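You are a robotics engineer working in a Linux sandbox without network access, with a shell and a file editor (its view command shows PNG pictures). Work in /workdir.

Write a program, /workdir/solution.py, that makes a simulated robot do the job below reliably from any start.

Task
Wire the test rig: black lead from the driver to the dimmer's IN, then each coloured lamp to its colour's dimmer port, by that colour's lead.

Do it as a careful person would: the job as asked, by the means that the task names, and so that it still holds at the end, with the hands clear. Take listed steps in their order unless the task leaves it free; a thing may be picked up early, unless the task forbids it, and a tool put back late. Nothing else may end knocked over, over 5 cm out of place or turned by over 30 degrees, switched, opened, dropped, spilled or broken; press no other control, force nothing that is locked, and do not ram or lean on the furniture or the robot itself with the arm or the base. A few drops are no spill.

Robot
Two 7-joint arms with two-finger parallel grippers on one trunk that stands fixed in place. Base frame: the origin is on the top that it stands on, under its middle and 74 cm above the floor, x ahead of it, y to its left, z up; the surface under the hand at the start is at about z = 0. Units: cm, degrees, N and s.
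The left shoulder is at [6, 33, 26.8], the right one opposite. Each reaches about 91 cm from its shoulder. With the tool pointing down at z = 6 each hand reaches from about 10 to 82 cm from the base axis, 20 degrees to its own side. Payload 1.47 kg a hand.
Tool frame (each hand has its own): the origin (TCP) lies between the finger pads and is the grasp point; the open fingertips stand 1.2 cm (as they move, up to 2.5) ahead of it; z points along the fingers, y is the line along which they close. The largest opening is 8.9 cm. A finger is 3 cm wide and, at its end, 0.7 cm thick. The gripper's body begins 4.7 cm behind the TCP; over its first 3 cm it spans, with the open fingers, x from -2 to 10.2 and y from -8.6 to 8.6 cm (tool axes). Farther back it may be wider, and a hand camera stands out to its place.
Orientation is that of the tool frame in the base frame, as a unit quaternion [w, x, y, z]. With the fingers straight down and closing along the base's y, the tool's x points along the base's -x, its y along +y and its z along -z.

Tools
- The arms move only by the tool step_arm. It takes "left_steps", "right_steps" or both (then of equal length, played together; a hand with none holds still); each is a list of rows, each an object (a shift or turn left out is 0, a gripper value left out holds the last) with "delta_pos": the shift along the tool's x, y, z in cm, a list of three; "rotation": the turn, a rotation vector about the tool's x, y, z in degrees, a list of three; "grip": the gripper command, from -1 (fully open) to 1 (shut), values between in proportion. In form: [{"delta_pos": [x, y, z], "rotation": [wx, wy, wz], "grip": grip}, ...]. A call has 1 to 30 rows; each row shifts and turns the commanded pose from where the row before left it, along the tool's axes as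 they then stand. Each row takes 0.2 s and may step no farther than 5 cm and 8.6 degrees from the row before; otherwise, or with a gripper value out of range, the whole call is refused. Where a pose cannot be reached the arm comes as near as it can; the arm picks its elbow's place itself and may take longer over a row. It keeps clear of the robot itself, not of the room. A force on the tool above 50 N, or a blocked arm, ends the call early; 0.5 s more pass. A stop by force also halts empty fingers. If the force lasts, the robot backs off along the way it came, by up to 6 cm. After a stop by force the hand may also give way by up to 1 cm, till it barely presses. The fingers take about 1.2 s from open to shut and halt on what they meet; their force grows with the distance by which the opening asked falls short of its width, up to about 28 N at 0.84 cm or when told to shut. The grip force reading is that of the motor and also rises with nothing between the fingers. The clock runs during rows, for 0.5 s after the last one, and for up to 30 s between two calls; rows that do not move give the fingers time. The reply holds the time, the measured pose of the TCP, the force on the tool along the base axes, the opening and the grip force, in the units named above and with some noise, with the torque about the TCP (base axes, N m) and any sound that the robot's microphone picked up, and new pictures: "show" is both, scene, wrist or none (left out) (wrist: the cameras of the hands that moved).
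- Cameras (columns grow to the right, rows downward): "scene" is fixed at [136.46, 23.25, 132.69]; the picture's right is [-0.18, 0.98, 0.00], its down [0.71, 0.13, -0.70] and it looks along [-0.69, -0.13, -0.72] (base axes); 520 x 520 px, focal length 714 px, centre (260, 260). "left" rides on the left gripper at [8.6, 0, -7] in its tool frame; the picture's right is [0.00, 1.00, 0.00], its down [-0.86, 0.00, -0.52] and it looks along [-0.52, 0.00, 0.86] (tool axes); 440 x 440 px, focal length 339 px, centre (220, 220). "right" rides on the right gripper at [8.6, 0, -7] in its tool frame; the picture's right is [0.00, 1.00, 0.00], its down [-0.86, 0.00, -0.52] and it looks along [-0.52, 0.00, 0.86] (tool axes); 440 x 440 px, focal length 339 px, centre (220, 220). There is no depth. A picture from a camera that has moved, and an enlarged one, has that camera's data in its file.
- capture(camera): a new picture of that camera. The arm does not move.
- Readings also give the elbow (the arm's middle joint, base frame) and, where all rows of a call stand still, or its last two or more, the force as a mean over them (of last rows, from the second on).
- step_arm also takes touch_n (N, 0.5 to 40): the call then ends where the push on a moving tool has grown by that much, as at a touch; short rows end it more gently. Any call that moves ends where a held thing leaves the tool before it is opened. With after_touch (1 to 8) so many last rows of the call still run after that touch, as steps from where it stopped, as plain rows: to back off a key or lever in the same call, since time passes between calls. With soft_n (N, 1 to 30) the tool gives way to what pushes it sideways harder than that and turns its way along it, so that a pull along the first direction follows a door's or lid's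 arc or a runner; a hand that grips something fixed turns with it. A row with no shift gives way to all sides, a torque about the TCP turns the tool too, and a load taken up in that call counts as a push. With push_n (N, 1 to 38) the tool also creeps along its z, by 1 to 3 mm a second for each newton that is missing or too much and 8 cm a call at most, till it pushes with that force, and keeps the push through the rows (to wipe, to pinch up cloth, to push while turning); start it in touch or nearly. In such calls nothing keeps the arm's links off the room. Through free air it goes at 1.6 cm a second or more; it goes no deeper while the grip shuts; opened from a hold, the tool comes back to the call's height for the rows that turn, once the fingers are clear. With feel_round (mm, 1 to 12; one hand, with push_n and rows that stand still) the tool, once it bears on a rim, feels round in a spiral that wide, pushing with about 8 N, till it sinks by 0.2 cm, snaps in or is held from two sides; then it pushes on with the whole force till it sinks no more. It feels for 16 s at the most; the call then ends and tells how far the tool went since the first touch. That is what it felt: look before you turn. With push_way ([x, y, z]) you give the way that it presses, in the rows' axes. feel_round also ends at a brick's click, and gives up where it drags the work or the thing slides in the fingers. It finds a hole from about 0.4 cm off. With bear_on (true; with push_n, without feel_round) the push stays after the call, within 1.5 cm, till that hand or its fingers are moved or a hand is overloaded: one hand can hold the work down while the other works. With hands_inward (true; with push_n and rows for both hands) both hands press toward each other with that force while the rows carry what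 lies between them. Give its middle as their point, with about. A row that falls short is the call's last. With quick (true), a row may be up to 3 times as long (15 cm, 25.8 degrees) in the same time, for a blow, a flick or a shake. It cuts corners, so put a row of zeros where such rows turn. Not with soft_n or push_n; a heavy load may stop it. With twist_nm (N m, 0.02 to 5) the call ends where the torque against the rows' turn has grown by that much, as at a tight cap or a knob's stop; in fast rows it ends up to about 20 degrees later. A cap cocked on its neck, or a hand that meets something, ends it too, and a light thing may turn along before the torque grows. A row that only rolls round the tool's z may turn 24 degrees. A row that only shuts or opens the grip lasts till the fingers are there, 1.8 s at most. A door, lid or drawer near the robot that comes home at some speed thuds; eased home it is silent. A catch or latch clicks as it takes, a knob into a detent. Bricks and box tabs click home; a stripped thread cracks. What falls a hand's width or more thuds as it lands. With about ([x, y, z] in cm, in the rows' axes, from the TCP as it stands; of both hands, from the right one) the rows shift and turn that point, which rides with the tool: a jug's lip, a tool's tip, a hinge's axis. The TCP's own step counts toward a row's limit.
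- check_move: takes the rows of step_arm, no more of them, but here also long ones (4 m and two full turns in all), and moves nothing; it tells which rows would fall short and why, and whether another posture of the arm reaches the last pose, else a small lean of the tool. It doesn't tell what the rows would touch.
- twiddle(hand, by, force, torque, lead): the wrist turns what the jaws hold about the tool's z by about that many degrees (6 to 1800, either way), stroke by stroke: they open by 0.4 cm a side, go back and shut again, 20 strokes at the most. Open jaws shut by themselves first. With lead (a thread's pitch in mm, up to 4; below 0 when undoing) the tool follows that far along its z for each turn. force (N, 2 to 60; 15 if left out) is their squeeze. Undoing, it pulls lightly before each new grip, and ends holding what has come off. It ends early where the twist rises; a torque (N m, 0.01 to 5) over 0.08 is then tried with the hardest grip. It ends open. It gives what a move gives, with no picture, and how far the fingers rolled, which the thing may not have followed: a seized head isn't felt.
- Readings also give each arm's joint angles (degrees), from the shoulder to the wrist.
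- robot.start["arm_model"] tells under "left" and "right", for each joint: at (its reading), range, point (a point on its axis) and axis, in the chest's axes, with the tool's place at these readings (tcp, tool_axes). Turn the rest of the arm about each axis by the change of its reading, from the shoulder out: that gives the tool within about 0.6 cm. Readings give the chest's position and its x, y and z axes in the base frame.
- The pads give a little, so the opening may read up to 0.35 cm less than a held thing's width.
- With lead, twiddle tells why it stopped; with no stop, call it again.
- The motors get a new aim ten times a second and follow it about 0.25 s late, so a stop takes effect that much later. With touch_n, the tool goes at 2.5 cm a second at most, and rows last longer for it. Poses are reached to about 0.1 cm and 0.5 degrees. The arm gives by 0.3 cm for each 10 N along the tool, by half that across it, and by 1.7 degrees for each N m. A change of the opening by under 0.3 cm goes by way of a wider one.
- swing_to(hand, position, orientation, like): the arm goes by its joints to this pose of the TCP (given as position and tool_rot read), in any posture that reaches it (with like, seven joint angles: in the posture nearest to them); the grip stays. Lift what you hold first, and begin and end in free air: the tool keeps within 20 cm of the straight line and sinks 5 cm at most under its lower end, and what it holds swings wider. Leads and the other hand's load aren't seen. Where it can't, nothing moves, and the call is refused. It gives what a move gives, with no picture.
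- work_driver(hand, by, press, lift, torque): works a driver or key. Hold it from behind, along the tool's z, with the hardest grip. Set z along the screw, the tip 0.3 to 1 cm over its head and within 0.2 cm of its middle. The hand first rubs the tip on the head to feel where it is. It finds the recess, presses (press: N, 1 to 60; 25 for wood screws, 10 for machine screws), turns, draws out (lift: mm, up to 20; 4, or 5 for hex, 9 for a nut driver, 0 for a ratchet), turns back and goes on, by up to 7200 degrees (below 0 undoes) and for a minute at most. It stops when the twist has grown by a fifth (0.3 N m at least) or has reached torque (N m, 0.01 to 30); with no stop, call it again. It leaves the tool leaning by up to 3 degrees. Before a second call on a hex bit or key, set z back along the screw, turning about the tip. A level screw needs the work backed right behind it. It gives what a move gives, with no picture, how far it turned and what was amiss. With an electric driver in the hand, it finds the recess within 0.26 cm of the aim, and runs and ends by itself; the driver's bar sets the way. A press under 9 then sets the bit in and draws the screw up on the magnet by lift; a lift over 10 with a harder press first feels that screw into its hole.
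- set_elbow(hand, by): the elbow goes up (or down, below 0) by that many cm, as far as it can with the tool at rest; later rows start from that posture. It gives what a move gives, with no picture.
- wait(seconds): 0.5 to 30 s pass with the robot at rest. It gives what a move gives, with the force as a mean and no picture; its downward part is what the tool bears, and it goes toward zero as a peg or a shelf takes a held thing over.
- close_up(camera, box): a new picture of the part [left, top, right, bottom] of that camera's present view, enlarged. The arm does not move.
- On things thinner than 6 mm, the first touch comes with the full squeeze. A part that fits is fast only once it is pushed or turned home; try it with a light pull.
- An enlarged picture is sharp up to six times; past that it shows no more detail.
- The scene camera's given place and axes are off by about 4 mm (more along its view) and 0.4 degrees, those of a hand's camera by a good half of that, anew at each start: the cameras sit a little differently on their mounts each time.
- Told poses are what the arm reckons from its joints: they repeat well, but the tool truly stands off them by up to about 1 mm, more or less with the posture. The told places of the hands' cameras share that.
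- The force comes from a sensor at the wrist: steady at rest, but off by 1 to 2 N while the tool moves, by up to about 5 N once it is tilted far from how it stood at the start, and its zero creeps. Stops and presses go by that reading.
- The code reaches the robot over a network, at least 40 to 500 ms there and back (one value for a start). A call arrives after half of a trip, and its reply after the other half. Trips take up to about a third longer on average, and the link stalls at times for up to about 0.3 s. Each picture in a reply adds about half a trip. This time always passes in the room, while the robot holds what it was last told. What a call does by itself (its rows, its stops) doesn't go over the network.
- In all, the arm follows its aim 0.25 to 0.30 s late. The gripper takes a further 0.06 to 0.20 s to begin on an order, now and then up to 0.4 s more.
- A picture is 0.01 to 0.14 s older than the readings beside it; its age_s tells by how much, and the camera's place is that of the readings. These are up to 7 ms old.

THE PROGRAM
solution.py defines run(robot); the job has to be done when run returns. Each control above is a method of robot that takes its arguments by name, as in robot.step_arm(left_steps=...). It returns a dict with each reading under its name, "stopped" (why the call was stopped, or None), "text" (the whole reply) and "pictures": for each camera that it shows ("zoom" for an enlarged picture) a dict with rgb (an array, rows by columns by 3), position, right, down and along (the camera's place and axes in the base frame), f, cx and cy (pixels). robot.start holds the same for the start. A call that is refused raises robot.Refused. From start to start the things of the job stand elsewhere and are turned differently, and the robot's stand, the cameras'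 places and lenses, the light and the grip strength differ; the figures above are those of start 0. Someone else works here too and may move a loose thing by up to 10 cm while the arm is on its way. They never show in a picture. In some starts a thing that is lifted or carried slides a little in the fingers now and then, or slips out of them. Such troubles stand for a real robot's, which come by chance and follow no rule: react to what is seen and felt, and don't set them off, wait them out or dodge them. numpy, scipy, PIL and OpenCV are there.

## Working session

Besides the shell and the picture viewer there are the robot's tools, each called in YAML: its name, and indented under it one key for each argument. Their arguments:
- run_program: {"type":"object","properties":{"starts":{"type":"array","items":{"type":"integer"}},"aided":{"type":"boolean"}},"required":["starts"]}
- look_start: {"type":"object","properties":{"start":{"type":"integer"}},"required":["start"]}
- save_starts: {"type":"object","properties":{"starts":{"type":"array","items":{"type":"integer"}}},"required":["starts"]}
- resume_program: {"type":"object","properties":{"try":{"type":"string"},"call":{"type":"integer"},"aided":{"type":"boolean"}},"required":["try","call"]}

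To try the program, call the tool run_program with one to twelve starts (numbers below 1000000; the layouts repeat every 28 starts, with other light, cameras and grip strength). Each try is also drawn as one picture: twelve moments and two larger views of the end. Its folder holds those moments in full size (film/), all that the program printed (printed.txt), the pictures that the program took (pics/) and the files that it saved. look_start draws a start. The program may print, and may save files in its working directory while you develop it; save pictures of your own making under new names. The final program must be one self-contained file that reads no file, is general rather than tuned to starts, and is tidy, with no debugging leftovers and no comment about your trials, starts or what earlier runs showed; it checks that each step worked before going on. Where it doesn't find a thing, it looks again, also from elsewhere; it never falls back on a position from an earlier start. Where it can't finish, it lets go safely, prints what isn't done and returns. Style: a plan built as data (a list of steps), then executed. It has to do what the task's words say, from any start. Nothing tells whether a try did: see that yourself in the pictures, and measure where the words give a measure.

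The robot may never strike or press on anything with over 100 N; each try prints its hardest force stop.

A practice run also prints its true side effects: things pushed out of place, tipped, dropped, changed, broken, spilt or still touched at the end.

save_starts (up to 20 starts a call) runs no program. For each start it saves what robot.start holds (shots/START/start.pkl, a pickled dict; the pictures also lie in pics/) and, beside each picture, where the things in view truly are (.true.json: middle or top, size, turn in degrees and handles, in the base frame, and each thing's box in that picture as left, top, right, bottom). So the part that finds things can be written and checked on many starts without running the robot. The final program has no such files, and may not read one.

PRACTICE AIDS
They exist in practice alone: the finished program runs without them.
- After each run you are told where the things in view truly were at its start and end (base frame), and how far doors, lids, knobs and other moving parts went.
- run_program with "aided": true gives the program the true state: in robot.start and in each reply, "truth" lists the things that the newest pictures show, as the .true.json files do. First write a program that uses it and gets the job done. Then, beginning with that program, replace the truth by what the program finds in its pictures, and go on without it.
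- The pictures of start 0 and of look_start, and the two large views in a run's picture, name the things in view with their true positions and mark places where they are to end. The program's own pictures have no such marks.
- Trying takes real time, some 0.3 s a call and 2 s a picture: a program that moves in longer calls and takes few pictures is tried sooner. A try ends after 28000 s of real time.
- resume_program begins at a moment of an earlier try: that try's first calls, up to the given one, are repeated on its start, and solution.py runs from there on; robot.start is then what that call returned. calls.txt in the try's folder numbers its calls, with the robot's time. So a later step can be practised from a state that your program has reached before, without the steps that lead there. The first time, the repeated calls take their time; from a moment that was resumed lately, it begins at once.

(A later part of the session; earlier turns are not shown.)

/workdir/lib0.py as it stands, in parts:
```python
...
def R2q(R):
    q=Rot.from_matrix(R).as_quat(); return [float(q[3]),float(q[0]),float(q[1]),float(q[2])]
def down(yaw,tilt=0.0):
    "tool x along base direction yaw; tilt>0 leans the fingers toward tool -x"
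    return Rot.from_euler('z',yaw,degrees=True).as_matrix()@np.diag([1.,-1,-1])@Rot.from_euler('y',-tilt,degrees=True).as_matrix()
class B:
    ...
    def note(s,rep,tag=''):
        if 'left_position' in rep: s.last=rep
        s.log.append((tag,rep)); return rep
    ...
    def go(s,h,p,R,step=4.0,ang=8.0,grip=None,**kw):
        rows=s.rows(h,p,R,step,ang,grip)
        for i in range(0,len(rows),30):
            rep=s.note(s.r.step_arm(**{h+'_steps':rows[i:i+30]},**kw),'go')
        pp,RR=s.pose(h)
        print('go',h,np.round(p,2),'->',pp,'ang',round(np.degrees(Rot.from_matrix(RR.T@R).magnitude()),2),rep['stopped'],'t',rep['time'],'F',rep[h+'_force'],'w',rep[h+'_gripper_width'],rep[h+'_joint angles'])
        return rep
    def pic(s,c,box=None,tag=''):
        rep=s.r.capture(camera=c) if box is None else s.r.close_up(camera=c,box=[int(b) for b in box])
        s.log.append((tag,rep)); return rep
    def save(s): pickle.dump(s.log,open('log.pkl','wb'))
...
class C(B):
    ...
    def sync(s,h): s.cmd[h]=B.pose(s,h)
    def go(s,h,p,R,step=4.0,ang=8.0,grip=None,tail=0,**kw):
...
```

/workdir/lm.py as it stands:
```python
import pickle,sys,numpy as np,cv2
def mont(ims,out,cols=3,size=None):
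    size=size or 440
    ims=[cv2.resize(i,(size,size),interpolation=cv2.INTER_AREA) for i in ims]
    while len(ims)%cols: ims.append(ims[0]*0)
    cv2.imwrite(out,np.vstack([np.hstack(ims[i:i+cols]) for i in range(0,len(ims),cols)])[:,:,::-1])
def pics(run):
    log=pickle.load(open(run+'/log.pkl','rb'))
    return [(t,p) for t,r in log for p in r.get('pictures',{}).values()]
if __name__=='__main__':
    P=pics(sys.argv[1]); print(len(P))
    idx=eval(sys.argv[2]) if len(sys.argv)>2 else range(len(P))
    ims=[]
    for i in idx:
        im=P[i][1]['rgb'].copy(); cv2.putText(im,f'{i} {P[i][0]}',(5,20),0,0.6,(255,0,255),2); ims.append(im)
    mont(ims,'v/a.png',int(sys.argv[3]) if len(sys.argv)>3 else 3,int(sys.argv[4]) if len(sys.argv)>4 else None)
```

resume_program:
  try: "runs/004_start1"
  call: 33
  aided: true

```text
start 1: the program ran to its end; ended at 79 s after 32 calls; force stops 0; side effects: tr red lead a is still touched; picture: runs/006_start1/film.png
truly, at the start (base frame, cm): blue lead middle [43.2, 18.6, 0.2]; blue plug middle [46.6, -0.6, 0.7], turned -63.0 degrees; blue plug middle [39.8, 37.8, 0.7], turned 112.0 degrees; black lead middle [42.1, -1.0, 0.2]; black plug middle [44.4, -20.3, 0.7], turned -65.0 degrees; black plug middle [39.7, 18.4, 0.7], turned 114.0 degrees; yellow lead middle [36.0, 4.6, 0.2]; yellow plug middle [35.6, -21.4, 0.7], turned -90.0 degrees; yellow plug middle [36.2, 30.6, 0.7], turned 110.0 degrees; red lead middle [31.5, 7.0, 0.2]; red plug middle [32.1, -19.0, 0.7], turned -95.0 degrees; red plug middle [30.7, 33.0, 0.7], turned 89.0 degrees
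truly, at the end (base frame, cm): blue lead middle [43.2, 18.6, 0.2]; blue plug middle [46.6, -0.6, 0.7], turned -63.0 degrees; blue plug middle [39.8, 37.8, 0.7], turned 112.0 degrees; black lead middle [42.1, -1.0, 0.2]; black plug middle [44.4, -20.3, 0.7], turned -65.0 degrees; black plug middle [39.7, 18.4, 0.7], turned 114.0 degrees; yellow lead middle [36.0, 4.6, 0.2]; yellow plug middle [35.6, -21.4, 0.7], turned -21.0 degrees; yellow plug middle [36.2, 30.6, 0.7], turned 113.0 degrees; red lead middle [34.8, -9.1, 1.0]; red plug middle [25.6, -27.5, 4.0], turned 6.0 degrees; red plug middle [32.5, 16.1, 0.7], turned 16.0 degrees
w the measured one
[25.5, -27.5, 4.2, 3.5, 4.9, 90] [26.38, -27.45, 6.44]
go right [ 28.18 -27.45   6.44] err [0.05 0.01 0.06] [-0.24 -0.36 -0.09] None t 58.1 F [-0.1, 0.1, -0.5] w 1.4 pop
go right [ 28.   -27.2    6.45] err [-0.03  0.   -0.03] [-0.24 -0.36 -0.09] None t 59.0 F [0.1, 0.1, -0.7] w 1.4 None
[27.0, -27.2, 4.2, 3.4, 5.0, 93] [27.97, -27.2, 6.42]
(0.3, 0.1) {'feel_round': 5} ['time: 64.5', 'right_position: [26.35, -27.4, 6.48]', 'right_tool_rot: [0.008, 0.999, 0.006, -0.052]', 'right_force: [1.3, -0.1, -0.6]', 'right_mean force: [7.33, -0.59, -1.05]', 'right_ft_torque: [-0.02, 0.0, -0.04]', 'right_gripper_width: 1.4', 'right_finger_force: 26.6', 'the right tool went since the first touch: [-1.0, -0.24, -0.13]', 'heard: snap', 'stopped in row 10 (right hand): it sank and bears again, or is held from two sides; the commanded pose is now the measured one'] stopped in row 10 (right hand): it sank and bears again, or is held from two sides; the commanded pose is now the measured one
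[25.5, -27.5, 4.3, 3.5, 5.0, 89] [26.35, -27.4, 6.48]
go right [ 28.15 -27.4    6.48] err [0.03 0.04 0.03] [-0.08  0.21  0.35] None t 66.8 F [-0.1, 0.2, -0.6] w 1.4 pop
go right [ 28.   -27.35   6.35] err [0.03 0.   0.01] [-0.08  0.21  0.35] None t 67.7 F [-0.1, 0.3, -0.5] w 1.4 None
[27.1, -27.4, 4.2, 3.4, 5.0, 93] [28.03, -27.35, 6.36]
(0.15, 0) {'soft_n': 1.5} ['time: 70.6', 'right_position: [26.39, -27.45, 6.46]', 'right_tool_rot: [0.001, 0.998, 0.003, -0.063]', 'right_force: [14.1, -2.4, -1.4]', 'right_mean force: [9.64, -1.36, -0.77]', 'right_ft_torque: [-0.12, -0.23, 0.02]', 'right_gripper_width: 1.4', 'right_finger_force: 27.0', 'heard: snap'] None
[25.5, -27.5, 4.2, 3.5, 5.0, 89] [26.39, -27.45, 6.46]
go right [ 28.19 -27.45   6.46] err [-1.39 -0.04 -0.31] [ 0.22  2.52 -0.13] None t 72.9 F [-12.0, 3.8, 9.3] w 1.4 None
go right [ 28.   -27.5    6.15] err [-1.16  0.01 -0.05] [-0.14  2.86 -0.33] None t 73.8 F [-9.6, 3.1, 14.3] w 1.4 None
[25.8, -27.5, 4.0, 3.0, 4.9, 96] [26.84, -27.49, 6.1]
(0, -0.2) {'soft_n': 1.5} ['time: 76.8', 'right_position: [26.23, -27.41, 6.61]', 'right_tool_rot: [0.005, 1.0, 0.006, -0.025]', 'right_force: [13.5, -1.8, 5.6]', 'right_mean force: [11.26, -0.68, 0.88]', 'right_ft_torque: [-0.06, -0.03, -0.04]', 'right_gripper_width: 1.4', 'right_finger_force: 26.7'] None
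[25.6, -27.5, 4.3, 3.5, 5.2, 86] [26.23, -27.41, 6.61]
go right [ 28.03 -27.41   6.61] err [-1.36 -0.07 -0.49] [-0.01  2.63 -0.11] None t 79.1 F [-12.5, 4.1, 11.6] w 1.4 None
```

```bash
cd /workdir; head -c 2500 runs/006_start1/printed.txt
```

```text
go right [ 28.   -27.5    6.35] err [ 0.   -0.01  0.01] [-0.13  0.1  -0.22] None t 40.6 F [0.1, 0.1, -0.6] w 1.4 None
go right [ 28.   -27.5    6.35] err [ 0.02 -0.01  0.01] [-0.13  0.1  -0.22] None t 41.5 F [0.1, 0.3, -0.4] w 1.4 None
go right [ 28.   -27.5    6.35] err [ 0.02 -0.02  0.01] [-0.13  0.1  -0.22] None t 43.2 F [0.1, 0.1, -0.4] w 1.4 None
go right [ 28.   -27.4    6.35] err [-0.01 -0.01  0.01] [-0.13  0.1  -0.22] None t 44.0 F [0.1, 0.1, -0.7] w 1.4 None
go right [ 28.   -27.3    6.35] err [-0.03 -0.01  0.01] [-0.13  0.1  -0.22] None t 44.9 F [0.0, 0.2, -0.4] w 1.4 None
go right [ 28.   -27.4    6.35] err [ 0.   -0.01  0.01] [-0.14  0.1  -0.33] None t 45.8 F [0.0, 0.1, -0.6] w 1.4 None
go right [ 30.   -25.5    8.35] err [-0.04 -0.01 -0.06] [-0.13  0.21 -0.22] None t 46.7 F [0.0, 0.0, -0.6] w 1.4 None
go right [ 28.   -27.5    6.35] err [-0.08 -0.02  0.02] [-0.03  0.1  -0.34] None t 47.6 F [-0.4, 0.3, -0.7] w 1.4 None
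go right [ 28.   -27.5    6.35] err [-0.07  0.03  0.  ] [-0.14  0.1  -0.33] None t 48.5 F [0.0, 0.2, -0.3] w 1.4 None
go right [ 30.   -29.5    5.35] err [-0.02 -0.02 -0.06] [-0.14  0.21 -0.33] None t 49.4 F [-0.1, 0.2, -0.4] w 1.4 None
go right [ 28.   -27.5    6.35] err [-0.09  0.01 -0.04] [-0.13  0.1  -0.22] None t 50.3 F [0.0, 0.2, -0.7] w 1.4 None
go right [ 28.   -27.5    6.35] err [-0.05 -0.03 -0.01] [-0.14  0.1  -0.33] None t 51.2 F [0.1, 0.1, -0.7] w 1.4 None
go right [ 28.   -27.35   6.35] err [-0.07  0.05 -0.02] [-0.13  0.1  -0.22] None t 52.0 F [0.0, 0.2, -0.5] w 1.4 None
[27.0, -27.3, 4.2, 3.3, 5.0, 93] [27.93, -27.3, 6.33]
(0.15, 0) {'feel_round': 4} ['time: 55.8', 'right_position: [26.38, -27.45, 6.44]', 'right_tool_rot: [0.009, 0.998, -0.002, -0.059]', 'right_force: [0.8, 0.1, -0.3]', 'right_mean force: [6.6, -1.32, -2.11]', 'right_ft_torque: [-0.05, 0.03, 0.0]', 'right_gripper_width: 1.4', 'right_finger_force: 26.6', 'the right tool went since the first touch: [-0.79, 0.01, 0.15]', 'heard: snap', 'stopped in row 10 (right hand): it sank and bears again, or is held from two sides; the commanded pose is now the measured one'] stopped in row 10 (right hand): it sank and bears again, or is held from two sides; the commanded pose is now the measured one
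[25.5, -27.5, 4.2, 3.5, 4.9, 90] [26.38, -27.45, 6.44]
go right [ 28.18 -27.45   6.44] err [0.05 0.01 0.06] [-0.24 -0.36 -0.09] None t 58.1 F [-0.1, 0.1, -0.5] w 1.4 pop
go right [ 28.   -27.2    6.45] err [-0.03  0.   -0.03] [-0.24 -0.36 -0.09] None t 59.0 F [0.1, 0.1
```

```bash
cd /workdir; cat lib0.py > solution.py; cat >> solution.py <<'E'
def run(robot):
    b=C(robot)
    for h,y in (('left',25),('right',-16)):
        r=b.note(robot.swing_to(hand=h,position=[43,y,32],orientation=R2q(down(0)),like=[0,-30,0,120,0,80,0])); print(r[h+'_joint angles']); b.sync(h)
    for h in ('left','right'):
        b.pic(h,tag='survey_'+h)
    for h,ys in (('left',(33,18)),('right',(3,-20))):
        for y in ys:
            b.go(h,[36,y,15],down(0,15),step=4.8)
            b.pic(h,tag='rig_'+h)
        y=ys[0] if h=='left' else ys[1]
        b.go(h,[30,y,11],down(0,10),step=4.8)
        b.pic(h,tag='near_'+h)
    b.save()
E
```

```text
(no output)
```

run_program:
  starts: [0,2,4,5,6,7,11,13,15,19,20,22]
  aided: true

```text
start 0: the program ran to its end; ended at 20 s after 16 calls; force stops 0; side effects: none; picture: runs/007_start0/film.png
truly, at the start (base frame, cm): blue lead middle [45.6, 11.1, 0.2]; blue plug middle [43.8, -8.3, 0.7], turned -78.0 degrees; blue plug middle [47.4, 30.5, 0.7], turned 97.0 degrees; black lead middle [39.5, -4.5, 0.2]; black plug middle [41.8, -23.9, 0.7], turned -66.0 degrees; black plug middle [37.2, 14.8, 0.7], turned 113.0 degrees; yellow lead middle [34.3, 0.5, 0.2]; yellow plug middle [31.9, -25.4, 0.7], turned -179.0 degrees; yellow plug middle [36.5, 26.4, 0.7], turned 111.0 degrees; red lead middle [32.2, 7.9, 0.3]; red plug middle [33.6, -18.1, 0.7], turned -85.0 degrees; red plug middle [30.8, 33.8, 0.7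], turned 152.0 degrees; round joiner middle [37.8, -39.0, 1.1], turned 90.0 degrees
truly, at the end (base frame, cm): blue lead middle [45.6, 11.1, 0.2]; blue plug middle [43.8, -8.3, 0.7], turned -78.0 degrees; blue plug middle [47.4, 30.5, 0.7], turned 97.0 degrees; black lead middle [39.5, -4.5, 0.2]; black plug middle [41.8, -23.9, 0.7], turned -66.0 degrees; black plug middle [37.2, 14.8, 0.7], turned 113.0 degrees; yellow lead middle [34.3, 0.5, 0.2]; yellow plug middle [31.9, -25.4, 0.7], turned -179.0 degrees; yellow plug middle [36.5, 26.4, 0.7], turned 111.0 degrees; red lead middle [32.2, 7.9, 0.3]; red plug middle [33.6, -18.1, 0.7], turned -85.0 degrees; red plug middle [30.8, 33.8, 0.7], turned 152.0 degrees; round joiner middle [37.8, -39.0, 1.1], turned 90.0 degrees; dimmer cover middle [30.3, -41.5, 0.8], turned 90.0 degrees; dimmer knob middle [22.8, -41.5, 0.9], turned 90.0 degrees; round joiner middle [37.8, -45.5, 1.1], turned 90.0 degrees
[2.3, -19.6, 8.4, 121.3, 2.8, 78.3, 9.5]
[3.4, -14.9, 18.6, 116.5, 4.9, 77.7, 20.2]
go left [36 33 15] err [-0.05 -0.07 -0.06] [-0.45 -0.18  0.06] None t 10.0 F [0.7, -0.4, 0.4] w 8.89 None
go left [36 18 15] err [-0.03 -0.11  0.03] [-0.23 -0.18  0.03] None t 11.9 F [0.5, 0.1, -0.1] w 8.89 None
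go left [30 33 11] err [-0.03 -0.07 -0.02] [-0.24 -0.13 -0.09] None t 13.7 F [0.3, -0.1, 0.0] w 8.89 None
go right [36  3 15] err [ 0.06 -0.02 -0.09] [-0.45  0.06  0.06] None t 16.0 F [0.4, 0.4, 0.0] w 8.89 None
go right [ 36 -20  15] err [-0.04 -0.19  0.02] [-0.11 -0.07  0.01] None t 18.0 F [-0.1, 0.2, -0.1] w 8.89 None
go right [ 30 -20  11] err [-0.02  0.   -0.01] [-0.23 -0.02  0.02] None t 19.4 F [-0.8, 0.3, -0.3] w 8.89 None

start 2: the program ran to its end; ended at 20 s after 16 calls; force stops 0; side effects: none; picture: runs/007_start2/film.png
truly, at the start (base frame, cm): blue lead middle [35.7, 17.4, 0.2]; blue plug middle [32.5, -1.8, 0.7], turned -97.0 degrees; blue plug middle [38.9, 36.6, 0.7], turned 100.0 degrees; black lead middle [41.0, -3.2, 0.2]; black plug middle [40.4, -22.6, 0.7], turned -82.0 degrees; black plug middle [41.9, 16.2, 0.7], turned 110.0 degrees; yellow lead middle [34.9, 10.9, 0.3]; yellow plug middle [42.4, -13.7, 0.7], turned -71.0 degrees; yellow plug middle [29.5, 36.0, 0.7], turned 58.0 degrees; red lead middle [29.5, -1.9, 0.2]; red plug middle [28.0, -27.9, 0.7], turned -117.0 degrees; red plug middle [30.9, 24.0, 0.7], turned 104.0 degrees; round joiner middle [37.8, -44.0, 1.1], turned 90.0 degrees
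truly, at the end (base frame, cm): blue lead middle [35.7, 17.4, 0.2]; blue plug middle [32.5, -1.8, 0.7], turned -97.0 degrees; blue plug middle [38.9, 36.6, 0.7], turned 100.0 degrees; black lead middle [41.0, -3.2, 0.2]; black plug middle [40.4, -22.6, 0.7], turned -82.0 degrees; black plug middle [41.9, 16.2, 0.7], turned 110.0 degrees; yellow lead middle [34.9, 10.9, 0.3]; yellow plug middle [42.4, -13.7, 0.7], turned -71.0 degrees; yellow plug middle [29.5, 36.0, 0.7], turned 58.0 degrees; red lead middle [29.5, -1.9, 0.2]; red plug middle [28.0, -27.9, 0.7], turned -117.0 degrees; red plug middle [30.9, 24.0, 0.7], turned 104.0 degrees; round joiner middle [37.8, -44.0, 1.1], turned 90.0 degrees; dimmer cover middle [30.3, -46.5, 0.8], turned 90.0 degrees; dimmer knob middle [22.8, -46.5, 0.9], turned 90.0 degrees; round joiner middle [37.8, -50.5, 1.1], turned 90.0 degrees
[2.6, -19.7, 8.1, 121.4, 2.7, 78.3, 9.6]
[2.4, -15.0, 19.4, 116.5, 5.0, 77.7, 20.1]
go left [36 33 15] err [-0.02  0.   -0.04] [-0.44 -0.05  0.17] None t 9.7 F [-0.1, -0.3, 0.0] w 8.87 None
go left [36 18 15] err [ 0.07 -0.1  -0.02] [-0.11 -0.07  0.01] None t 11.5 F [0.1, 0.1, 0.0] w 8.87 None
go left [30 33 11] err [-0.02 -0.05  0.01] [-0.33 -0.36  0.14] None t 13.3 F [-0.6, 0.0, 0.9] w 8.87 None
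go right [36  3 15] err [-0.08  0.14  0.03] [-0.24  0.17 -0.08] None t 15.4 F [-0.2, -0.2, -0.2] w 8.87 None
go right [ 36 -20  15] err [ 0.08 -0.01  0.06] [-0.13  0.29 -0.1 ] None t 18.0 F [0.3, -0.2, 0.0] w 8.87 None
go right [ 30 -20  11] err [0.06 0.04 0.04] [-0.24  0.33 -0.09] None t 19.3 F [-0.2, -0.3, 0.1] w 8.87 None

start 4: the program ran to its end; ended at 23 s after 16 calls; force stops 0; side effects: none; picture: runs/007_start4/film.png
truly, at the start (base frame, cm): blue lead middle [43.1, 17.6, 0.2]; blue plug middle [42.8, -1.9, 0.7], turned -74.0 degrees; blue plug middle [43.5, 37.1, 0.7], turned 102.0 degrees; black lead middle [41.1, 11.0, 0.2]; black plug middle [40.9, -8.5, 0.7], turned -72.0 degrees; black plug middle [41.1, 30.5, 0.7], turned 107.0 degrees; yellow lead middle [27.2, 14.1, 0.2]; yellow plug middle [27.2, -11.9, 0.7], turned -89.0 degrees; yellow plug middle [27.0, 40.0, 0.7], turned 111.0 degrees; red lead middle [31.3, 2.6, 0.2]; red plug middle [31.5, -23.3, 0.7], turned -96.0 degrees; red plug middle [31.0, 28.6, 0.7], turned 88.0 degrees
truly, at the end (base frame, cm): blue lead middle [43.1, 17.6, 0.2]; blue plug middle [42.8, -1.9, 0.7], turned -74.0 degrees; blue plug middle [43.5, 37.1, 0.7], turned 102.0 degrees; black lead middle [41.1, 11.0, 0.2]; black plug middle [40.9, -8.5, 0.7], turned -72.0 degrees; black plug middle [41.1, 30.5, 0.7], turned 107.0 degrees; yellow lead middle [27.2, 14.1, 0.2]; yellow plug middle [27.2, -11.9, 0.7], turned -89.0 degrees; yellow plug middle [27.0, 40.0, 0.7], turned 111.0 degrees; red lead middle [31.3, 2.6, 0.2]; red plug middle [31.5, -23.3, 0.7], turned -96.0 degrees; red plug middle [31.0, 28.6, 0.7], turned 88.0 degrees; dimmer knob middle [22.8, -46.5, 0.9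], turned 90.0 degrees
[1.8, -19.9, 8.6, 121.6, 3.1, 78.1, 9.5]
[2.1, -15.0, 19.7, 116.4, 5.1, 77.9, 20.0]
go left [36 33 15] err [0.08 0.1  0.02] [ 0.1   0.06 -0.13] None t 10.5 F [0.0, 0.1, 0.2] w 8.87 None
go left [36 18 15] err [ 0.07  0.04 -0.03] [ 0.21  0.06 -0.14] None t 12.6 F [0.1, 0.0, 0.4] w 8.87 None
go left [30 33 11] err [0.   0.12 0.  ] [-0.12 -0.24 -0.1 ] None t 14.6 F [-0.3, -0.1, 0.1] w 8.87 None
go right [36  3 15] err [ 0.12 -0.02  0.03] [-0.13 -0.18 -0.1 ] None t 17.8 F [0.1, -0.3, 0.4] w 8.87 None
go right [ 36 -20  15] err [0.1  0.17 0.  ] [-0.13 -0.18 -0.1 ] None t 20.7 F [0.1, -0.1, 0.2] w 8.87 None
go right [ 30 -20  11] err [0.09 0.16 0.04] [-0.12 -0.13 -0.1 ] None t 22.4 F [0.0, -0.2, 0.4] w 8.87 None

start 5: the program ran to its end; ended at 22 s after 16 calls; force stops 0; side effects: none; picture: runs/007_start5/film.png
truly, at the start (base frame, cm): blue lead middle [43.4, 3.5, 0.4]; blue plug middle [41.7, -15.9, 0.8], turned -97.0 degrees; blue plug middle [43.9, 22.9, 0.7], turned -5.0 degrees; black lead middle [41.8, -7.0, 0.2]; black plug middle [46.4, -26.0, 0.7], turned -59.0 degrees; black plug middle [36.9, 11.8, 0.7], turned 106.0 degrees; yellow lead middle [37.7, 5.6, 0.2]; yellow plug middle [32.8, -19.8, 0.7], turned -106.0 degrees; yellow plug middle [40.9, 31.3, 0.7], turned 110.0 degrees; red lead middle [33.0, -2.0, 0.3]; red plug middle [36.5, -27.5, 0.7], turned -167.0 degrees; red plug middle [30.4, 23.8, 0.7], turned 127.0 degrees
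truly, at the end (base frame, cm): blue lead middle [43.4, 3.5, 0.4]; blue plug middle [41.7, -15.9, 0.8], turned -97.0 degrees; blue plug middle [43.9, 22.9, 0.7], turned -5.0 degrees; black lead middle [41.8, -7.0, 0.2]; black plug middle [46.4, -26.0, 0.7], turned -59.0 degrees; black plug middle [36.9, 11.8, 0.7], turned 106.0 degrees; yellow lead middle [37.7, 5.6, 0.2]; yellow plug middle [32.8, -19.8, 0.7], turned -106.0 degrees; yellow plug middle [40.9, 31.3, 0.7], turned 110.0 degrees; red lead middle [33.0, -2.0, 0.3]; red plug middle [36.5, -27.5, 0.7], turned -167.0 degrees; red plug middle [30.4, 23.8, 0.7], turned 127.0 degrees; round joiner middle [37.8, -44.0, 1.1], turned 90.0 degrees; dimmer cover middle [30.3, -46.5, 0.8], turned 90.0 degrees; dimmer knob middle [22.8, -46.5, 0.9], turned 90.0 degrees; round spotlight middle [21.8, -55.5, 1.1], turned 90.0 degrees
[2.7, -19.8, 7.9, 121.5, 2.7, 78.1, 9.6]
[1.7, -15.3, 19.9, 116.6, 5.4, 77.6, 19.7]
go left [36 33 15] err [-0.02  0.    0.06] [-0.14  0.06 -0.21] None t 9.9 F [-0.8, -0.2, 0.4] w 8.88 None
go left [36 18 15] err [-0.01  0.    0.  ] [-0.14  0.06 -0.21] None t 12.3 F [-0.5, -0.1, 0.4] w 8.88 None
go left [30 33 11] err [-0.04 -0.07  0.07] [-0.01  0.1  -0.11] None t 14.8 F [-0.4, -0.5, 0.2] w 8.88 None
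go right [36  3 15] err [-0.05 -0.1  -0.03] [-0.37  0.17 -0.18] None t 17.6 F [-0.2, 0.1, -0.1] w 8.88 None
go right [ 36 -20  15] err [-0.02  0.02 -0.03] [-0.37  0.17 -0.18] None t 20.2 F [0.0, 0.2, -0.2] w 8.88 None
go right [ 30 -20  11] err [-0.08  0.08 -0.01] [-0.24  0.44 -0.09] None t 21.6 F [-0.2, 0.1, -0.2] w 8.88 None

start 6: the program ran to its end; ended at 25 s after 16 calls; force stops 0; side effects: none; picture: runs/007_start6/film.png
truly, at the start (base frame, cm): blue lead middle [46.1, 9.6, 0.2]; blue plug middle [46.9, -9.9, 0.7], turned -71.0 degrees; blue plug middle [45.3, 29.0, 0.7], turned 105.0 degrees; black lead middle [41.5, 0.0, 0.2]; black plug middle [45.3, -19.1, 0.7], turned -60.0 degrees; black plug middle [37.6, 19.1, 0.7], turned 118.0 degrees; yellow lead middle [36.8, 4.2, 0.2]; yellow plug middle [39.7, -21.7, 0.7], turned -82.0 degrees; yellow plug middle [33.8, 30.0, 0.7], turned 117.0 degrees; red lead middle [27.6, 11.4, 0.2]; red plug middle [27.9, -14.6, 0.7], turned -95.0 degrees; red plug middle [27.2, 37.3, 0.7], turned 89.0 degrees
truly, at the end (base frame, cm): blue lead middle [46.1, 9.6, 0.2]; blue plug middle [46.9, -9.9, 0.7], turned -71.0 degrees; blue plug middle [45.3, 29.0, 0.7], turned 105.0 degrees; black lead middle [41.5, 0.0, 0.2]; black plug middle [45.3, -19.1, 0.7], turned -60.0 degrees; black plug middle [37.6, 19.1, 0.7], turned 118.0 degrees; yellow lead middle [36.8, 4.2, 0.2]; yellow plug middle [39.7, -21.7, 0.7], turned -82.0 degrees; yellow plug middle [33.8, 30.0, 0.7], turned 117.0 degrees; red lead middle [27.6, 11.4, 0.2]; red plug middle [27.9, -14.6, 0.7], turned -95.0 degrees; red plug middle [27.2, 37.3, 0.7], turned 89.0 degrees
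[3.1, -19.5, 7.6, 121.3, 2.7, 78.3, 9.9]
[1.1, -15.2, 20.4, 116.5, 5.5, 77.8, 19.7]
go left [36 33 15] err [0.02 0.12 0.02] [-0.01 -0.18 -0.11] None t 10.6 F [-0.5, 0.2, -0.3] w 8.89 None
go left [36 18 15] err [ 0.02  0.15 -0.03] [ 0.1  -0.3  -0.13] None t 13.4 F [-0.2, 0.1, -0.2] w 8.89 None
go left [30 33 11] err [ 0.13  0.1  -0.05] [ 0.09 -0.24 -0.24] None t 16.2 F [-0.2, -0.1, 0.1] w 8.89 None
go right [36  3 15] err [ 0.01 -0.01 -0.04] [-0.24  0.06 -0.08] None t 19.4 F [-0.2, -0.2, 0.0] w 8.89 None
go right [ 36 -20  15] err [0.09 0.14 0.02] [-0.14 -0.07 -0.21] None t 22.4 F [0.1, 0.1, 0.1] w 8.89 None
go right [ 30 -20  11] err [0.11 0.07 0.  ] [ 0.01 -0.24  0.11] None t 24.2 F [0.0, 0.1, 0.0] w 8.89 None

start 7: the program ran to its end; ended at 21 s after 16 calls; force stops 0; side effects: none; picture: runs/007_start7/film.png
truly, at the start (base frame, cm): blue lead middle [45.0, 18.5, 0.2]; blue plug middle [46.4, -0.9, 0.7], turned -69.0 degrees; blue plug middle [43.6, 38.0, 0.7], turned 107.0 degrees; black lead middle [37.0, 1.8, 0.2]; black plug middle [40.7, -17.2, 0.7], turned -65.0 degrees; black plug middle [33.1, 20.7, 0.7], turned 128.0 degrees; yellow lead middle [36.7, -0.6, 0.3]; yellow plug middle [36.4, -26.4, 0.7], turned -70.0 degrees; yellow plug middle [37.7, 25.2, 0.7], turned 39.0 degrees; red lead middle [34.1, 9.7, 0.3]; red plug middle [30.3, -15.9, 0.7], turned -128.0 degrees; red plug middle [37.9, 35.3, 0.7], turned 84.0 degrees
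truly, at the end (base frame, cm): blue lead middle [45.0, 18.5, 0.2]; blue plug middle [46.4, -0.9, 0.7], turned -69.0 degrees; blue plug middle [43.6, 38.0, 0.7], turned 107.0 degrees; black lead middle [37.0, 1.8, 0.2]; black plug middle [40.7, -17.2, 0.7], turned -65.0 degrees; black plug middle [33.1, 20.7, 0.7], turned 128.0 degrees; yellow lead middle [36.7, -0.6, 0.3]; yellow plug middle [36.4, -26.4, 0.7], turned -70.0 degrees; yellow plug middle [37.7, 25.2, 0.7], turned 39.0 degrees; red lead middle [34.1, 9.7, 0.3]; red plug middle [30.3, -15.9, 0.7], turned -128.0 degrees; red plug middle [37.9, 35.3, 0.7], turned 84.0 degrees
[2.3, -19.8, 8.3, 121.4, 2.9, 78.1, 9.6]
[3.1, -15.0, 18.9, 116.6, 4.8, 77.6, 20.4]
go left [36 33 15] err [-0.05  0.04 -0.02] [-0.24  0.06 -0.08] None t 9.6 F [-0.2, 0.1, 0.4] w 8.88 None
go left [36 18 15] err [-0.13 -0.04  0.04] [-0.03  0.06 -0.23] None t 11.3 F [0.0, 0.3, 0.0] w 8.88 None
go left [30 33 11] err [-0.03  0.03 -0.03] [-0.25  0.1  -0.21] None t 13.1 F [0.3, 0.0, 0.0] w 8.88 None
go right [36  3 15] err [ 0.   -0.04  0.14] [ 0.23  0.06 -0.03] None t 15.9 F [0.1, 0.2, 0.0] w 8.88 None
go right [ 36 -20  15] err [0.05 0.09 0.03] [ 0.11  0.06 -0.01] None t 18.5 F [0.0, 0.3, -0.1] w 8.88 None
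go right [ 30 -20  11] err [0.04 0.01 0.03] [0.13 0.1  0.22] None t 20.5 F [0.0, 0.3, 0.0] w 8.88 None

start 11: the program ran to its end; ended at 21 s after 16 calls; force stops 0; side effects: none; picture: runs/007_start11/film.png
truly, at the start (base frame, cm): blue lead middle [37.1, 18.4, 0.2]; blue plug middle [33.2, -0.6, 0.7], turned -89.0 degrees; blue plug middle [42.2, 37.0, 0.7], turned 78.0 degrees; black lead middle [37.5, 2.2, 0.4]; black plug middle [37.8, -16.8, 0.7], turned -21.0 degrees; black plug middle [41.9, 21.1, 0.7], turned -22.0 degrees; yellow lead middle [38.1, 5.4, 0.3]; yellow plug middle [41.7, -20.1, 0.7], turned -115.0 degrees; yellow plug middle [36.1, 31.0, 0.7], turned 165.0 degrees; red lead middle [33.0, -2.4, 0.2]; red plug middle [36.4, -28.1, 0.7], turned -87.0 degrees; red plug middle [29.7, 23.3, 0.7], turned 97.0 degrees
truly, at the end (base frame, cm): blue lead middle [37.1, 18.4, 0.2]; blue plug middle [33.2, -0.6, 0.7], turned -89.0 degrees; blue plug middle [42.2, 37.0, 0.7], turned 78.0 degrees; black lead middle [37.5, 2.2, 0.4]; black plug middle [37.8, -16.8, 0.7], turned -21.0 degrees; black plug middle [41.9, 21.1, 0.7], turned -22.0 degrees; yellow lead middle [38.1, 5.4, 0.3]; yellow plug middle [41.7, -20.1, 0.7], turned -115.0 degrees; yellow plug middle [36.1, 31.0, 0.7], turned 165.0 degrees; red lead middle [33.0, -2.4, 0.2]; red plug middle [36.4, -28.1, 0.7], turned -87.0 degrees; red plug middle [29.7, 23.3, 0.7], turned 97.0 degrees
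[2.4, -19.8, 8.0, 121.5, 3.0, 78.1, 9.4]
[3.4, -14.9, 18.5, 116.4, 5.0, 77.8, 20.2]
go left [36 33 15] err [-0.07  0.08 -0.04] [0.24 0.06 0.08] None t 9.6 F [-0.5, -0.1, -0.1] w 8.88 None
go left [36 18 15] err [ 0.06  0.13 -0.05] [ 0.24 -0.07  0.08] None t 11.9 F [-0.7, 0.1, -0.3] w 8.88 None
go left [30 33 11] err [0.01 0.09 0.02] [ 0.1  -0.02 -0.12] None t 14.2 F [-0.3, -0.3, 0.2] w 8.88 None
go right [36  3 15] err [ 0.11 -0.1  -0.02] [-0.24 -0.07 -0.08] None t 17.0 F [0.4, -0.3, -0.2] w 8.88 None
go right [ 36 -20  15] err [ 0.07  0.05 -0.01] [-0.24 -0.07 -0.08] None t 19.5 F [0.2, 0.1, -0.7] w 8.88 None
go right [ 30 -20  11] err [ 0.08  0.06 -0.01] [-0.22  0.1   0.13] None t 20.8 F [0.4, 0.4, 0.2] w 8.88 None

start 13: the program ran to its end; ended at 21 s after 16 calls; force stops 0; side effects: none; picture: runs/007_start13/film.png
truly, at the start (base frame, cm): blue lead middle [39.1, 6.9, 0.3]; blue plug middle [33.9, -11.6, 0.7], turned -115.0 degrees; blue plug middle [41.0, 26.3, 0.7], turned 59.0 degrees; black lead middle [37.9, -11.3, 0.2]; black plug middle [39.3, -30.8, 0.7], turned -61.0 degrees; black plug middle [36.1, 8.1, 0.7], turned 130.0 degrees; yellow lead middle [39.3, 3.3, 0.4]; yellow plug middle [42.4, -22.3, 0.7], turned -48.0 degrees; yellow plug middle [35.4, 29.0, 0.7], turned 114.0 degrees; red lead middle [32.4, -6.8, 0.2]; red plug middle [32.9, -32.7, 0.7], turned -97.0 degrees; red plug middle [31.7, 19.2, 0.7], turned 91.0 degrees
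truly, at the end (base frame, cm): blue lead middle [39.1, 6.9, 0.3]; blue plug middle [33.9, -11.6, 0.7], turned -115.0 degrees; blue plug middle [41.0, 26.3, 0.7], turned 59.0 degrees; black lead middle [37.9, -11.3, 0.2]; black plug middle [39.3, -30.8, 0.7], turned -61.0 degrees; black plug middle [36.1, 8.1, 0.7], turned 130.0 degrees; yellow lead middle [39.3, 3.3, 0.4]; yellow plug middle [42.4, -22.3, 0.7], turned -48.0 degrees; yellow plug middle [35.4, 29.0, 0.7], turned 114.0 degrees; red lead middle [32.4, -6.8, 0.2]; red plug middle [32.9, -32.7, 0.7], turned -97.0 degrees; red plug middle [31.7, 19.2, 0.7], turned 91.0 degrees
[3.3, -19.8, 7.4, 121.4, 2.7, 78.2, 10.0]
[1.9, -14.8, 20.0, 116.2, 5.0, 77.9, 20.2]
go left [36 33 15] err [0.09 0.2  0.01] [ 0.21 -0.07 -0.14] None t 9.6 F [0.3, -0.4, -0.1] w 8.88 None
go left [36 18 15] err [ 0.07  0.21 -0.09] [ 0.33 -0.18 -0.16] None t 11.8 F [0.3, 0.2, -0.3] w 8.88 None
go left [30 33 11] err [ 0.2   0.15 -0.04] [ 0.32 -0.24 -0.26] None t 14.2 F [0.0, -0.3, -0.3] w 8.88 None
go right [36  3 15] err [ 0.04 -0.04  0.06] [ 0.21 -0.07 -0.14] None t 16.8 F [-0.7, -0.7, 0.0] w 8.88 None
go right [ 36 -20  15] err [0.07 0.14 0.  ] [ 0.23 -0.07 -0.03] None t 19.2 F [-0.6, -0.6, -0.2] w 8.88 None
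go right [ 30 -20  11] err [ 0.04  0.1  -0.06] [ 0.24 -0.24  0.09] None t 21.0 F [-0.3, -0.4, 0.2] w 8.88 None

start 15: the program ran to its end; ended at 21 s after 16 calls; force stops 0; side effects: none; picture: runs/007_start15/film.png
truly, at the start (base frame, cm): blue lead middle [43.7, 17.7, 0.2]; blue plug middle [44.8, -1.8, 0.7], turned -70.0 degrees; blue plug middle [42.6, 37.1, 0.7], turned 106.0 degrees; black lead middle [41.3, -2.3, 0.2]; black plug middle [42.6, -21.8, 0.7], turned -68.0 degrees; black plug middle [40.0, 17.1, 0.7], turned 111.0 degrees; yellow lead middle [31.2, -5.9, 0.3]; yellow plug middle [40.7, -29.9, 0.7], turned -80.0 degrees; yellow plug middle [25.8, 19.5, 0.7], turned 107.0 degrees; red lead middle [29.0, 5.8, 0.4]; red plug middle [32.3, -19.6, 0.7], turned -121.0 degrees; red plug middle [28.1, 31.4, 0.7], turned 121.0 degrees; round joiner middle [37.8, -44.0, 1.1], turned 90.0 degrees
truly, at the end (base frame, cm): blue lead middle [43.7, 17.7, 0.2]; blue plug middle [44.8, -1.8, 0.7], turned -70.0 degrees; blue plug middle [42.6, 37.1, 0.7], turned 106.0 degrees; black lead middle [41.3, -2.3, 0.2]; black plug middle [42.6, -21.8, 0.7], turned -68.0 degrees; black plug middle [40.0, 17.1, 0.7], turned 111.0 degrees; yellow lead middle [31.2, -5.9, 0.3]; yellow plug middle [40.7, -29.9, 0.7], turned -80.0 degrees; yellow plug middle [25.8, 19.5, 0.7], turned 107.0 degrees; red lead middle [29.0, 5.8, 0.4]; red plug middle [32.3, -19.6, 0.7], turned -121.0 degrees; red plug middle [28.1, 31.4, 0.7], turned 121.0 degrees; round joiner middle [37.8, -44.0, 1.1], turned 90.0 degrees
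[3.9, -19.8, 6.9, 121.6, 2.4, 77.9, 9.9]
[2.2, -15.1, 19.7, 116.6, 5.0, 77.7, 20.1]
go left [36 33 15] err [-0.06  0.03  0.02] [-0.34  0.06  0.04] None t 10.6 F [-0.1, 1.2, 0.8] w 8.88 None
go left [36 18 15] err [-0.08 -0.14  0.05] [0.01 0.06 0.11] None t 12.5 F [0.0, 0.7, 0.6] w 8.88 None
go left [30 33 11] err [-0.11  0.01  0.07] [-0.22  0.21  0.13] None t 14.5 F [0.1, 0.2, 0.4] w 8.88 None
go right [36  3 15] err [-0.03  0.1   0.08] [ 0.11  0.17 -0.01] None t 16.9 F [0.0, 0.1, -0.3] w 8.88 None
go right [ 36 -20  15] err [-0.04 -0.07  0.08] [ 0.44  0.29 -0.17] None t 19.0 F [-0.3, -0.4, -0.3] w 8.88 None
go right [ 30 -20  11] err [-0.03  0.02  0.11] [ 0.   -0.02  0.  ] None t 20.6 F [-0.3, 0.1, -0.1] w 8.88 None

start 19: the program ran to its end; ended at 24 s after 16 calls; force stops 0; side effects: none; picture: runs/007_start19/film.png
truly, at the start (base frame, cm): blue lead middle [43.3, 11.7, 0.2]; blue plug middle [46.8, -7.1, 0.7], turned -62.0 degrees; blue plug middle [38.2, 30.4, 0.7], turned 122.0 degrees; black lead middle [44.3, -1.4, 0.4]; black plug middle [45.2, -20.9, 0.7], turned -112.0 degrees; black plug middle [43.1, 17.9, 0.7], turned 102.0 degrees; yellow lead middle [32.4, 15.1, 0.2]; yellow plug middle [35.0, -10.7, 0.7], turned -86.0 degrees; yellow plug middle [29.7, 41.0, 0.7], turned 129.0 degrees; red lead middle [29.2, 3.8, 0.3]; red plug middle [27.0, -22.1, 0.7], turned -178.0 degrees; red plug middle [30.3, 29.8, 0.9], turned -175.0 degrees
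truly, at the end (base frame, cm): blue lead middle [43.3, 11.7, 0.2]; blue plug middle [46.8, -7.1, 0.7], turned -62.0 degrees; blue plug middle [38.2, 30.4, 0.7], turned 122.0 degrees; black lead middle [44.3, -1.4, 0.4]; black plug middle [45.2, -20.9, 0.7], turned -112.0 degrees; black plug middle [43.1, 17.9, 0.7], turned 102.0 degrees; yellow lead middle [32.4, 15.1, 0.2]; yellow plug middle [35.0, -10.7, 0.7], turned -86.0 degrees; yellow plug middle [29.7, 41.0, 0.7], turned 129.0 degrees; red lead middle [29.2, 3.8, 0.3]; red plug middle [27.0, -22.1, 0.7], turned -178.0 degrees; red plug middle [30.3, 29.8, 0.9], turned -175.0 degrees; round joiner middle [37.8, -44.0, 1.1], turned 90.0 degrees
[2.7, -19.8, 8.0, 121.5, 2.7, 78.2, 9.6]
[3.2, -14.9, 18.9, 116.5, 4.6, 77.7, 20.4]
go left [36 33 15] err [ 0.02  0.04 -0.08] [-0.23 -0.05  0.03] None t 10.3 F [0.1, 0.5, -0.1] w 8.87 None
go left [36 18 15] err [0.06 0.1  0.02] [-0.11 -0.07  0.01] None t 13.1 F [0.0, 0.4, -0.2] w 8.87 None
go left [30 33 11] err [ 0.11 -0.07 -0.03] [-0.01  0.1  -0.11] None t 15.8 F [0.2, 0.1, 0.0] w 8.87 None
go right [36  3 15] err [0.09 0.03 0.13] [ 0.44 -0.05 -0.17] None t 19.0 F [0.0, -0.3, -0.2] w 8.87 None
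go right [ 36 -20  15] err [ 0.07  0.17 -0.01] [ 0.44 -0.05 -0.17] None t 21.9 F [0.1, -0.1, -0.1] w 8.87 None
go right [ 30 -20  11] err [0.02 0.25 0.03] [ 0.33  0.1  -0.14] None t 23.5 F [-0.3, -0.1, 0.0] w 8.87 None

start 20: the program ran to its end; ended at 21 s after 16 calls; force stops 0; side effects: none; picture: runs/007_start20/film.png
truly, at the start (base frame, cm): blue lead middle [41.2, 14.3, 0.2]; blue plug middle [44.2, -4.9, 0.7], turned -64.0 degrees; blue plug middle [38.1, 33.5, 0.7], turned 111.0 degrees; black lead middle [38.9, -8.2, 0.2]; black plug middle [37.5, -27.6, 0.7], turned -76.0 degrees; black plug middle [40.2, 11.2, 0.7], turned 103.0 degrees; yellow lead middle [27.1, 11.7, 0.2]; yellow plug middle [27.1, -14.1, 0.7], turned -80.0 degrees; yellow plug middle [29.9, 37.3, 0.7], turned 104.0 degrees; red lead middle [28.0, 2.5, 0.3]; red plug middle [29.2, -23.4, 0.7], turned -124.0 degrees; red plug middle [27.4, 28.3, 0.7], turned 90.0 degrees
truly, at the end (base frame, cm): blue lead middle [41.2, 14.3, 0.2]; blue plug middle [44.2, -4.9, 0.7], turned -64.0 degrees; blue plug middle [38.1, 33.5, 0.7], turned 111.0 degrees; black lead middle [38.9, -8.2, 0.2]; black plug middle [37.5, -27.6, 0.7], turned -76.0 degrees; black plug middle [40.2, 11.2, 0.7], turned 103.0 degrees; yellow lead middle [27.1, 11.7, 0.2]; yellow plug middle [27.1, -14.1, 0.7], turned -80.0 degrees; yellow plug middle [29.9, 37.3, 0.7], turned 104.0 degrees; red lead middle [28.0, 2.5, 0.3]; red plug middle [29.2, -23.4, 0.7], turned -124.0 degrees; red plug middle [27.4, 28.3, 0.7], turned 90.0 degrees
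[2.7, -19.6, 7.9, 121.3, 2.7, 78.2, 9.6]
[3.4, -14.9, 18.5, 116.4, 4.8, 77.9, 20.5]
go left [36 33 15] err [ 0.03  0.04 -0.01] [-0.13 -0.05 -0.1 ] None t 9.7 F [0.4, -0.2, 0.2] w 8.88 None
go left [36 18 15] err [ 0.02  0.07 -0.04] [-0.01 -0.07 -0.11] None t 12.1 F [0.2, 0.0, 0.1] w 8.88 None
go left [30 33 11] err [ 0.02  0.03 -0.04] [ 0.09 -0.24 -0.24] None t 14.5 F [0.1, -0.5, -0.1] w 8.88 None
go right [36  3 15] err [-0.01  0.03 -0.09] [-0.07  0.06  0.36] None t 16.7 F [0.0, -0.2, 0.3] w 8.88 None
go right [ 36 -20  15] err [ 0.19  0.09 -0.05] [-0.08 -0.05  0.24] None t 19.3 F [0.1, 0.1, 0.1] w 8.88 None
go right [ 30 -20  11] err [ 0.14  0.   -0.02] [-0.21 -0.13  0.25] None t 21.2 F [0.0, 0.1, 0.1] w 8.88 None

start 22: the program ran to its end; ended at 24 s after 16 calls; force stops 0; side effects: none; picture: runs/007_start22/film.png
truly, at the start (base frame, cm): blue lead middle [42.7, 8.2, 0.2]; blue plug middle [43.7, -11.2, 0.7], turned -70.0 degrees; blue plug middle [41.6, 27.7, 0.7], turned 106.0 degrees; black lead middle [27.4, -12.7, 0.2]; black plug middle [26.7, -32.2, 0.7], turned -75.0 degrees; black plug middle [27.9, 6.7, 0.7], turned 105.0 degrees; yellow lead middle [36.3, -3.6, 0.3]; yellow plug middle [38.2, -29.5, 0.7], turned -83.0 degrees; yellow plug middle [32.8, 22.0, 0.7], turned 110.0 degrees; red lead middle [33.5, 5.1, 0.2]; red plug middle [29.7, -20.3, 0.7], turned -97.0 degrees; red plug middle [36.9, 30.4, 0.7], turned 68.0 degrees
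truly, at the end (base frame, cm): blue lead middle [42.7, 8.2, 0.2]; blue plug middle [43.7, -11.2, 0.7], turned -70.0 degrees; blue plug middle [41.6, 27.7, 0.7], turned 106.0 degrees; black lead middle [27.4, -12.7, 0.2]; black plug middle [26.7, -32.2, 0.7], turned -75.0 degrees; black plug middle [27.9, 6.7, 0.7], turned 105.0 degrees; yellow lead middle [36.3, -3.6, 0.3]; yellow plug middle [38.2, -29.5, 0.7], turned -83.0 degrees; yellow plug middle [32.8, 22.0, 0.7], turned 110.0 degrees; red lead middle [33.5, 5.1, 0.2]; red plug middle [29.7, -20.3, 0.7], turned -97.0 degrees; red plug middle [36.9, 30.4, 0.7], turned 68.0 degrees; round joiner middle [37.8, -44.0, 1.1], turned 90.0 degrees; dimmer cover middle [30.3, -46.5, 0.8], turned 90.0 degrees; dimmer knob middle [22.8, -46.5, 0.9], turned 90.0 degrees
[2.9, -19.7, 7.7, 121.4, 2.7, 78.2, 9.9]
[2.9, -14.7, 19.0, 116.1, 4.9, 78.1, 20.5]
go left [36 33 15] err [0.03 0.02 0.01] [-0.04 -0.07 -0.34] None t 11.2 F [-0.4, -0.1, -0.1] w 8.88 None
go left [36 18 15] err [-0.04  0.12  0.01] [-0.04 -0.07 -0.34] None t 14.4 F [-0.2, -0.2, 0.0] w 8.88 None
go left [30 33 11] err [0.09 0.16 0.01] [-0.15 -0.13 -0.45] None t 16.6 F [0.1, -0.2, 0.5] w 8.88 None
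go right [36  3 15] err [-0.06  0.11  0.  ] [ 0.04 -0.18  0.34] None t 19.3 F [0.0, 0.2, 0.4] w 8.88 None
go right [ 36 -20  15] err [ 0.05  0.   -0.07] [ 0.26 -0.41  0.2 ] None t 21.7 F [0.3, -0.2, -0.1] w 8.88 None
go right [ 30 -20  11] err [ 0.07  0.04 -0.09] [-0.09 -0.36  0.24] None t 23.6 F [0.0, -0.1, -0.4] w 8.88 None
```

```bash
cd /workdir; ls runs
```

```text
003_start1
004_start1
005_start1
006_start1
007_start0
007_start11
007_start13
007_start15
007_start19
007_start2
007_start20
007_start22
007_start4
007_start5
007_start6
007_start7
```

```bash
cd /workdir; python3 -c "
from lm import *
ims=[]
for s in (0,4,15,19):
    P=pics(f'runs/007_start{s}'); ims+=[P[i][1]['rgb'] for i in ((0,1,2) if s in(0,15) else (0,1,6))]
mont(ims,'v/a.png',3,440)
"
```

```text
(no output)
```

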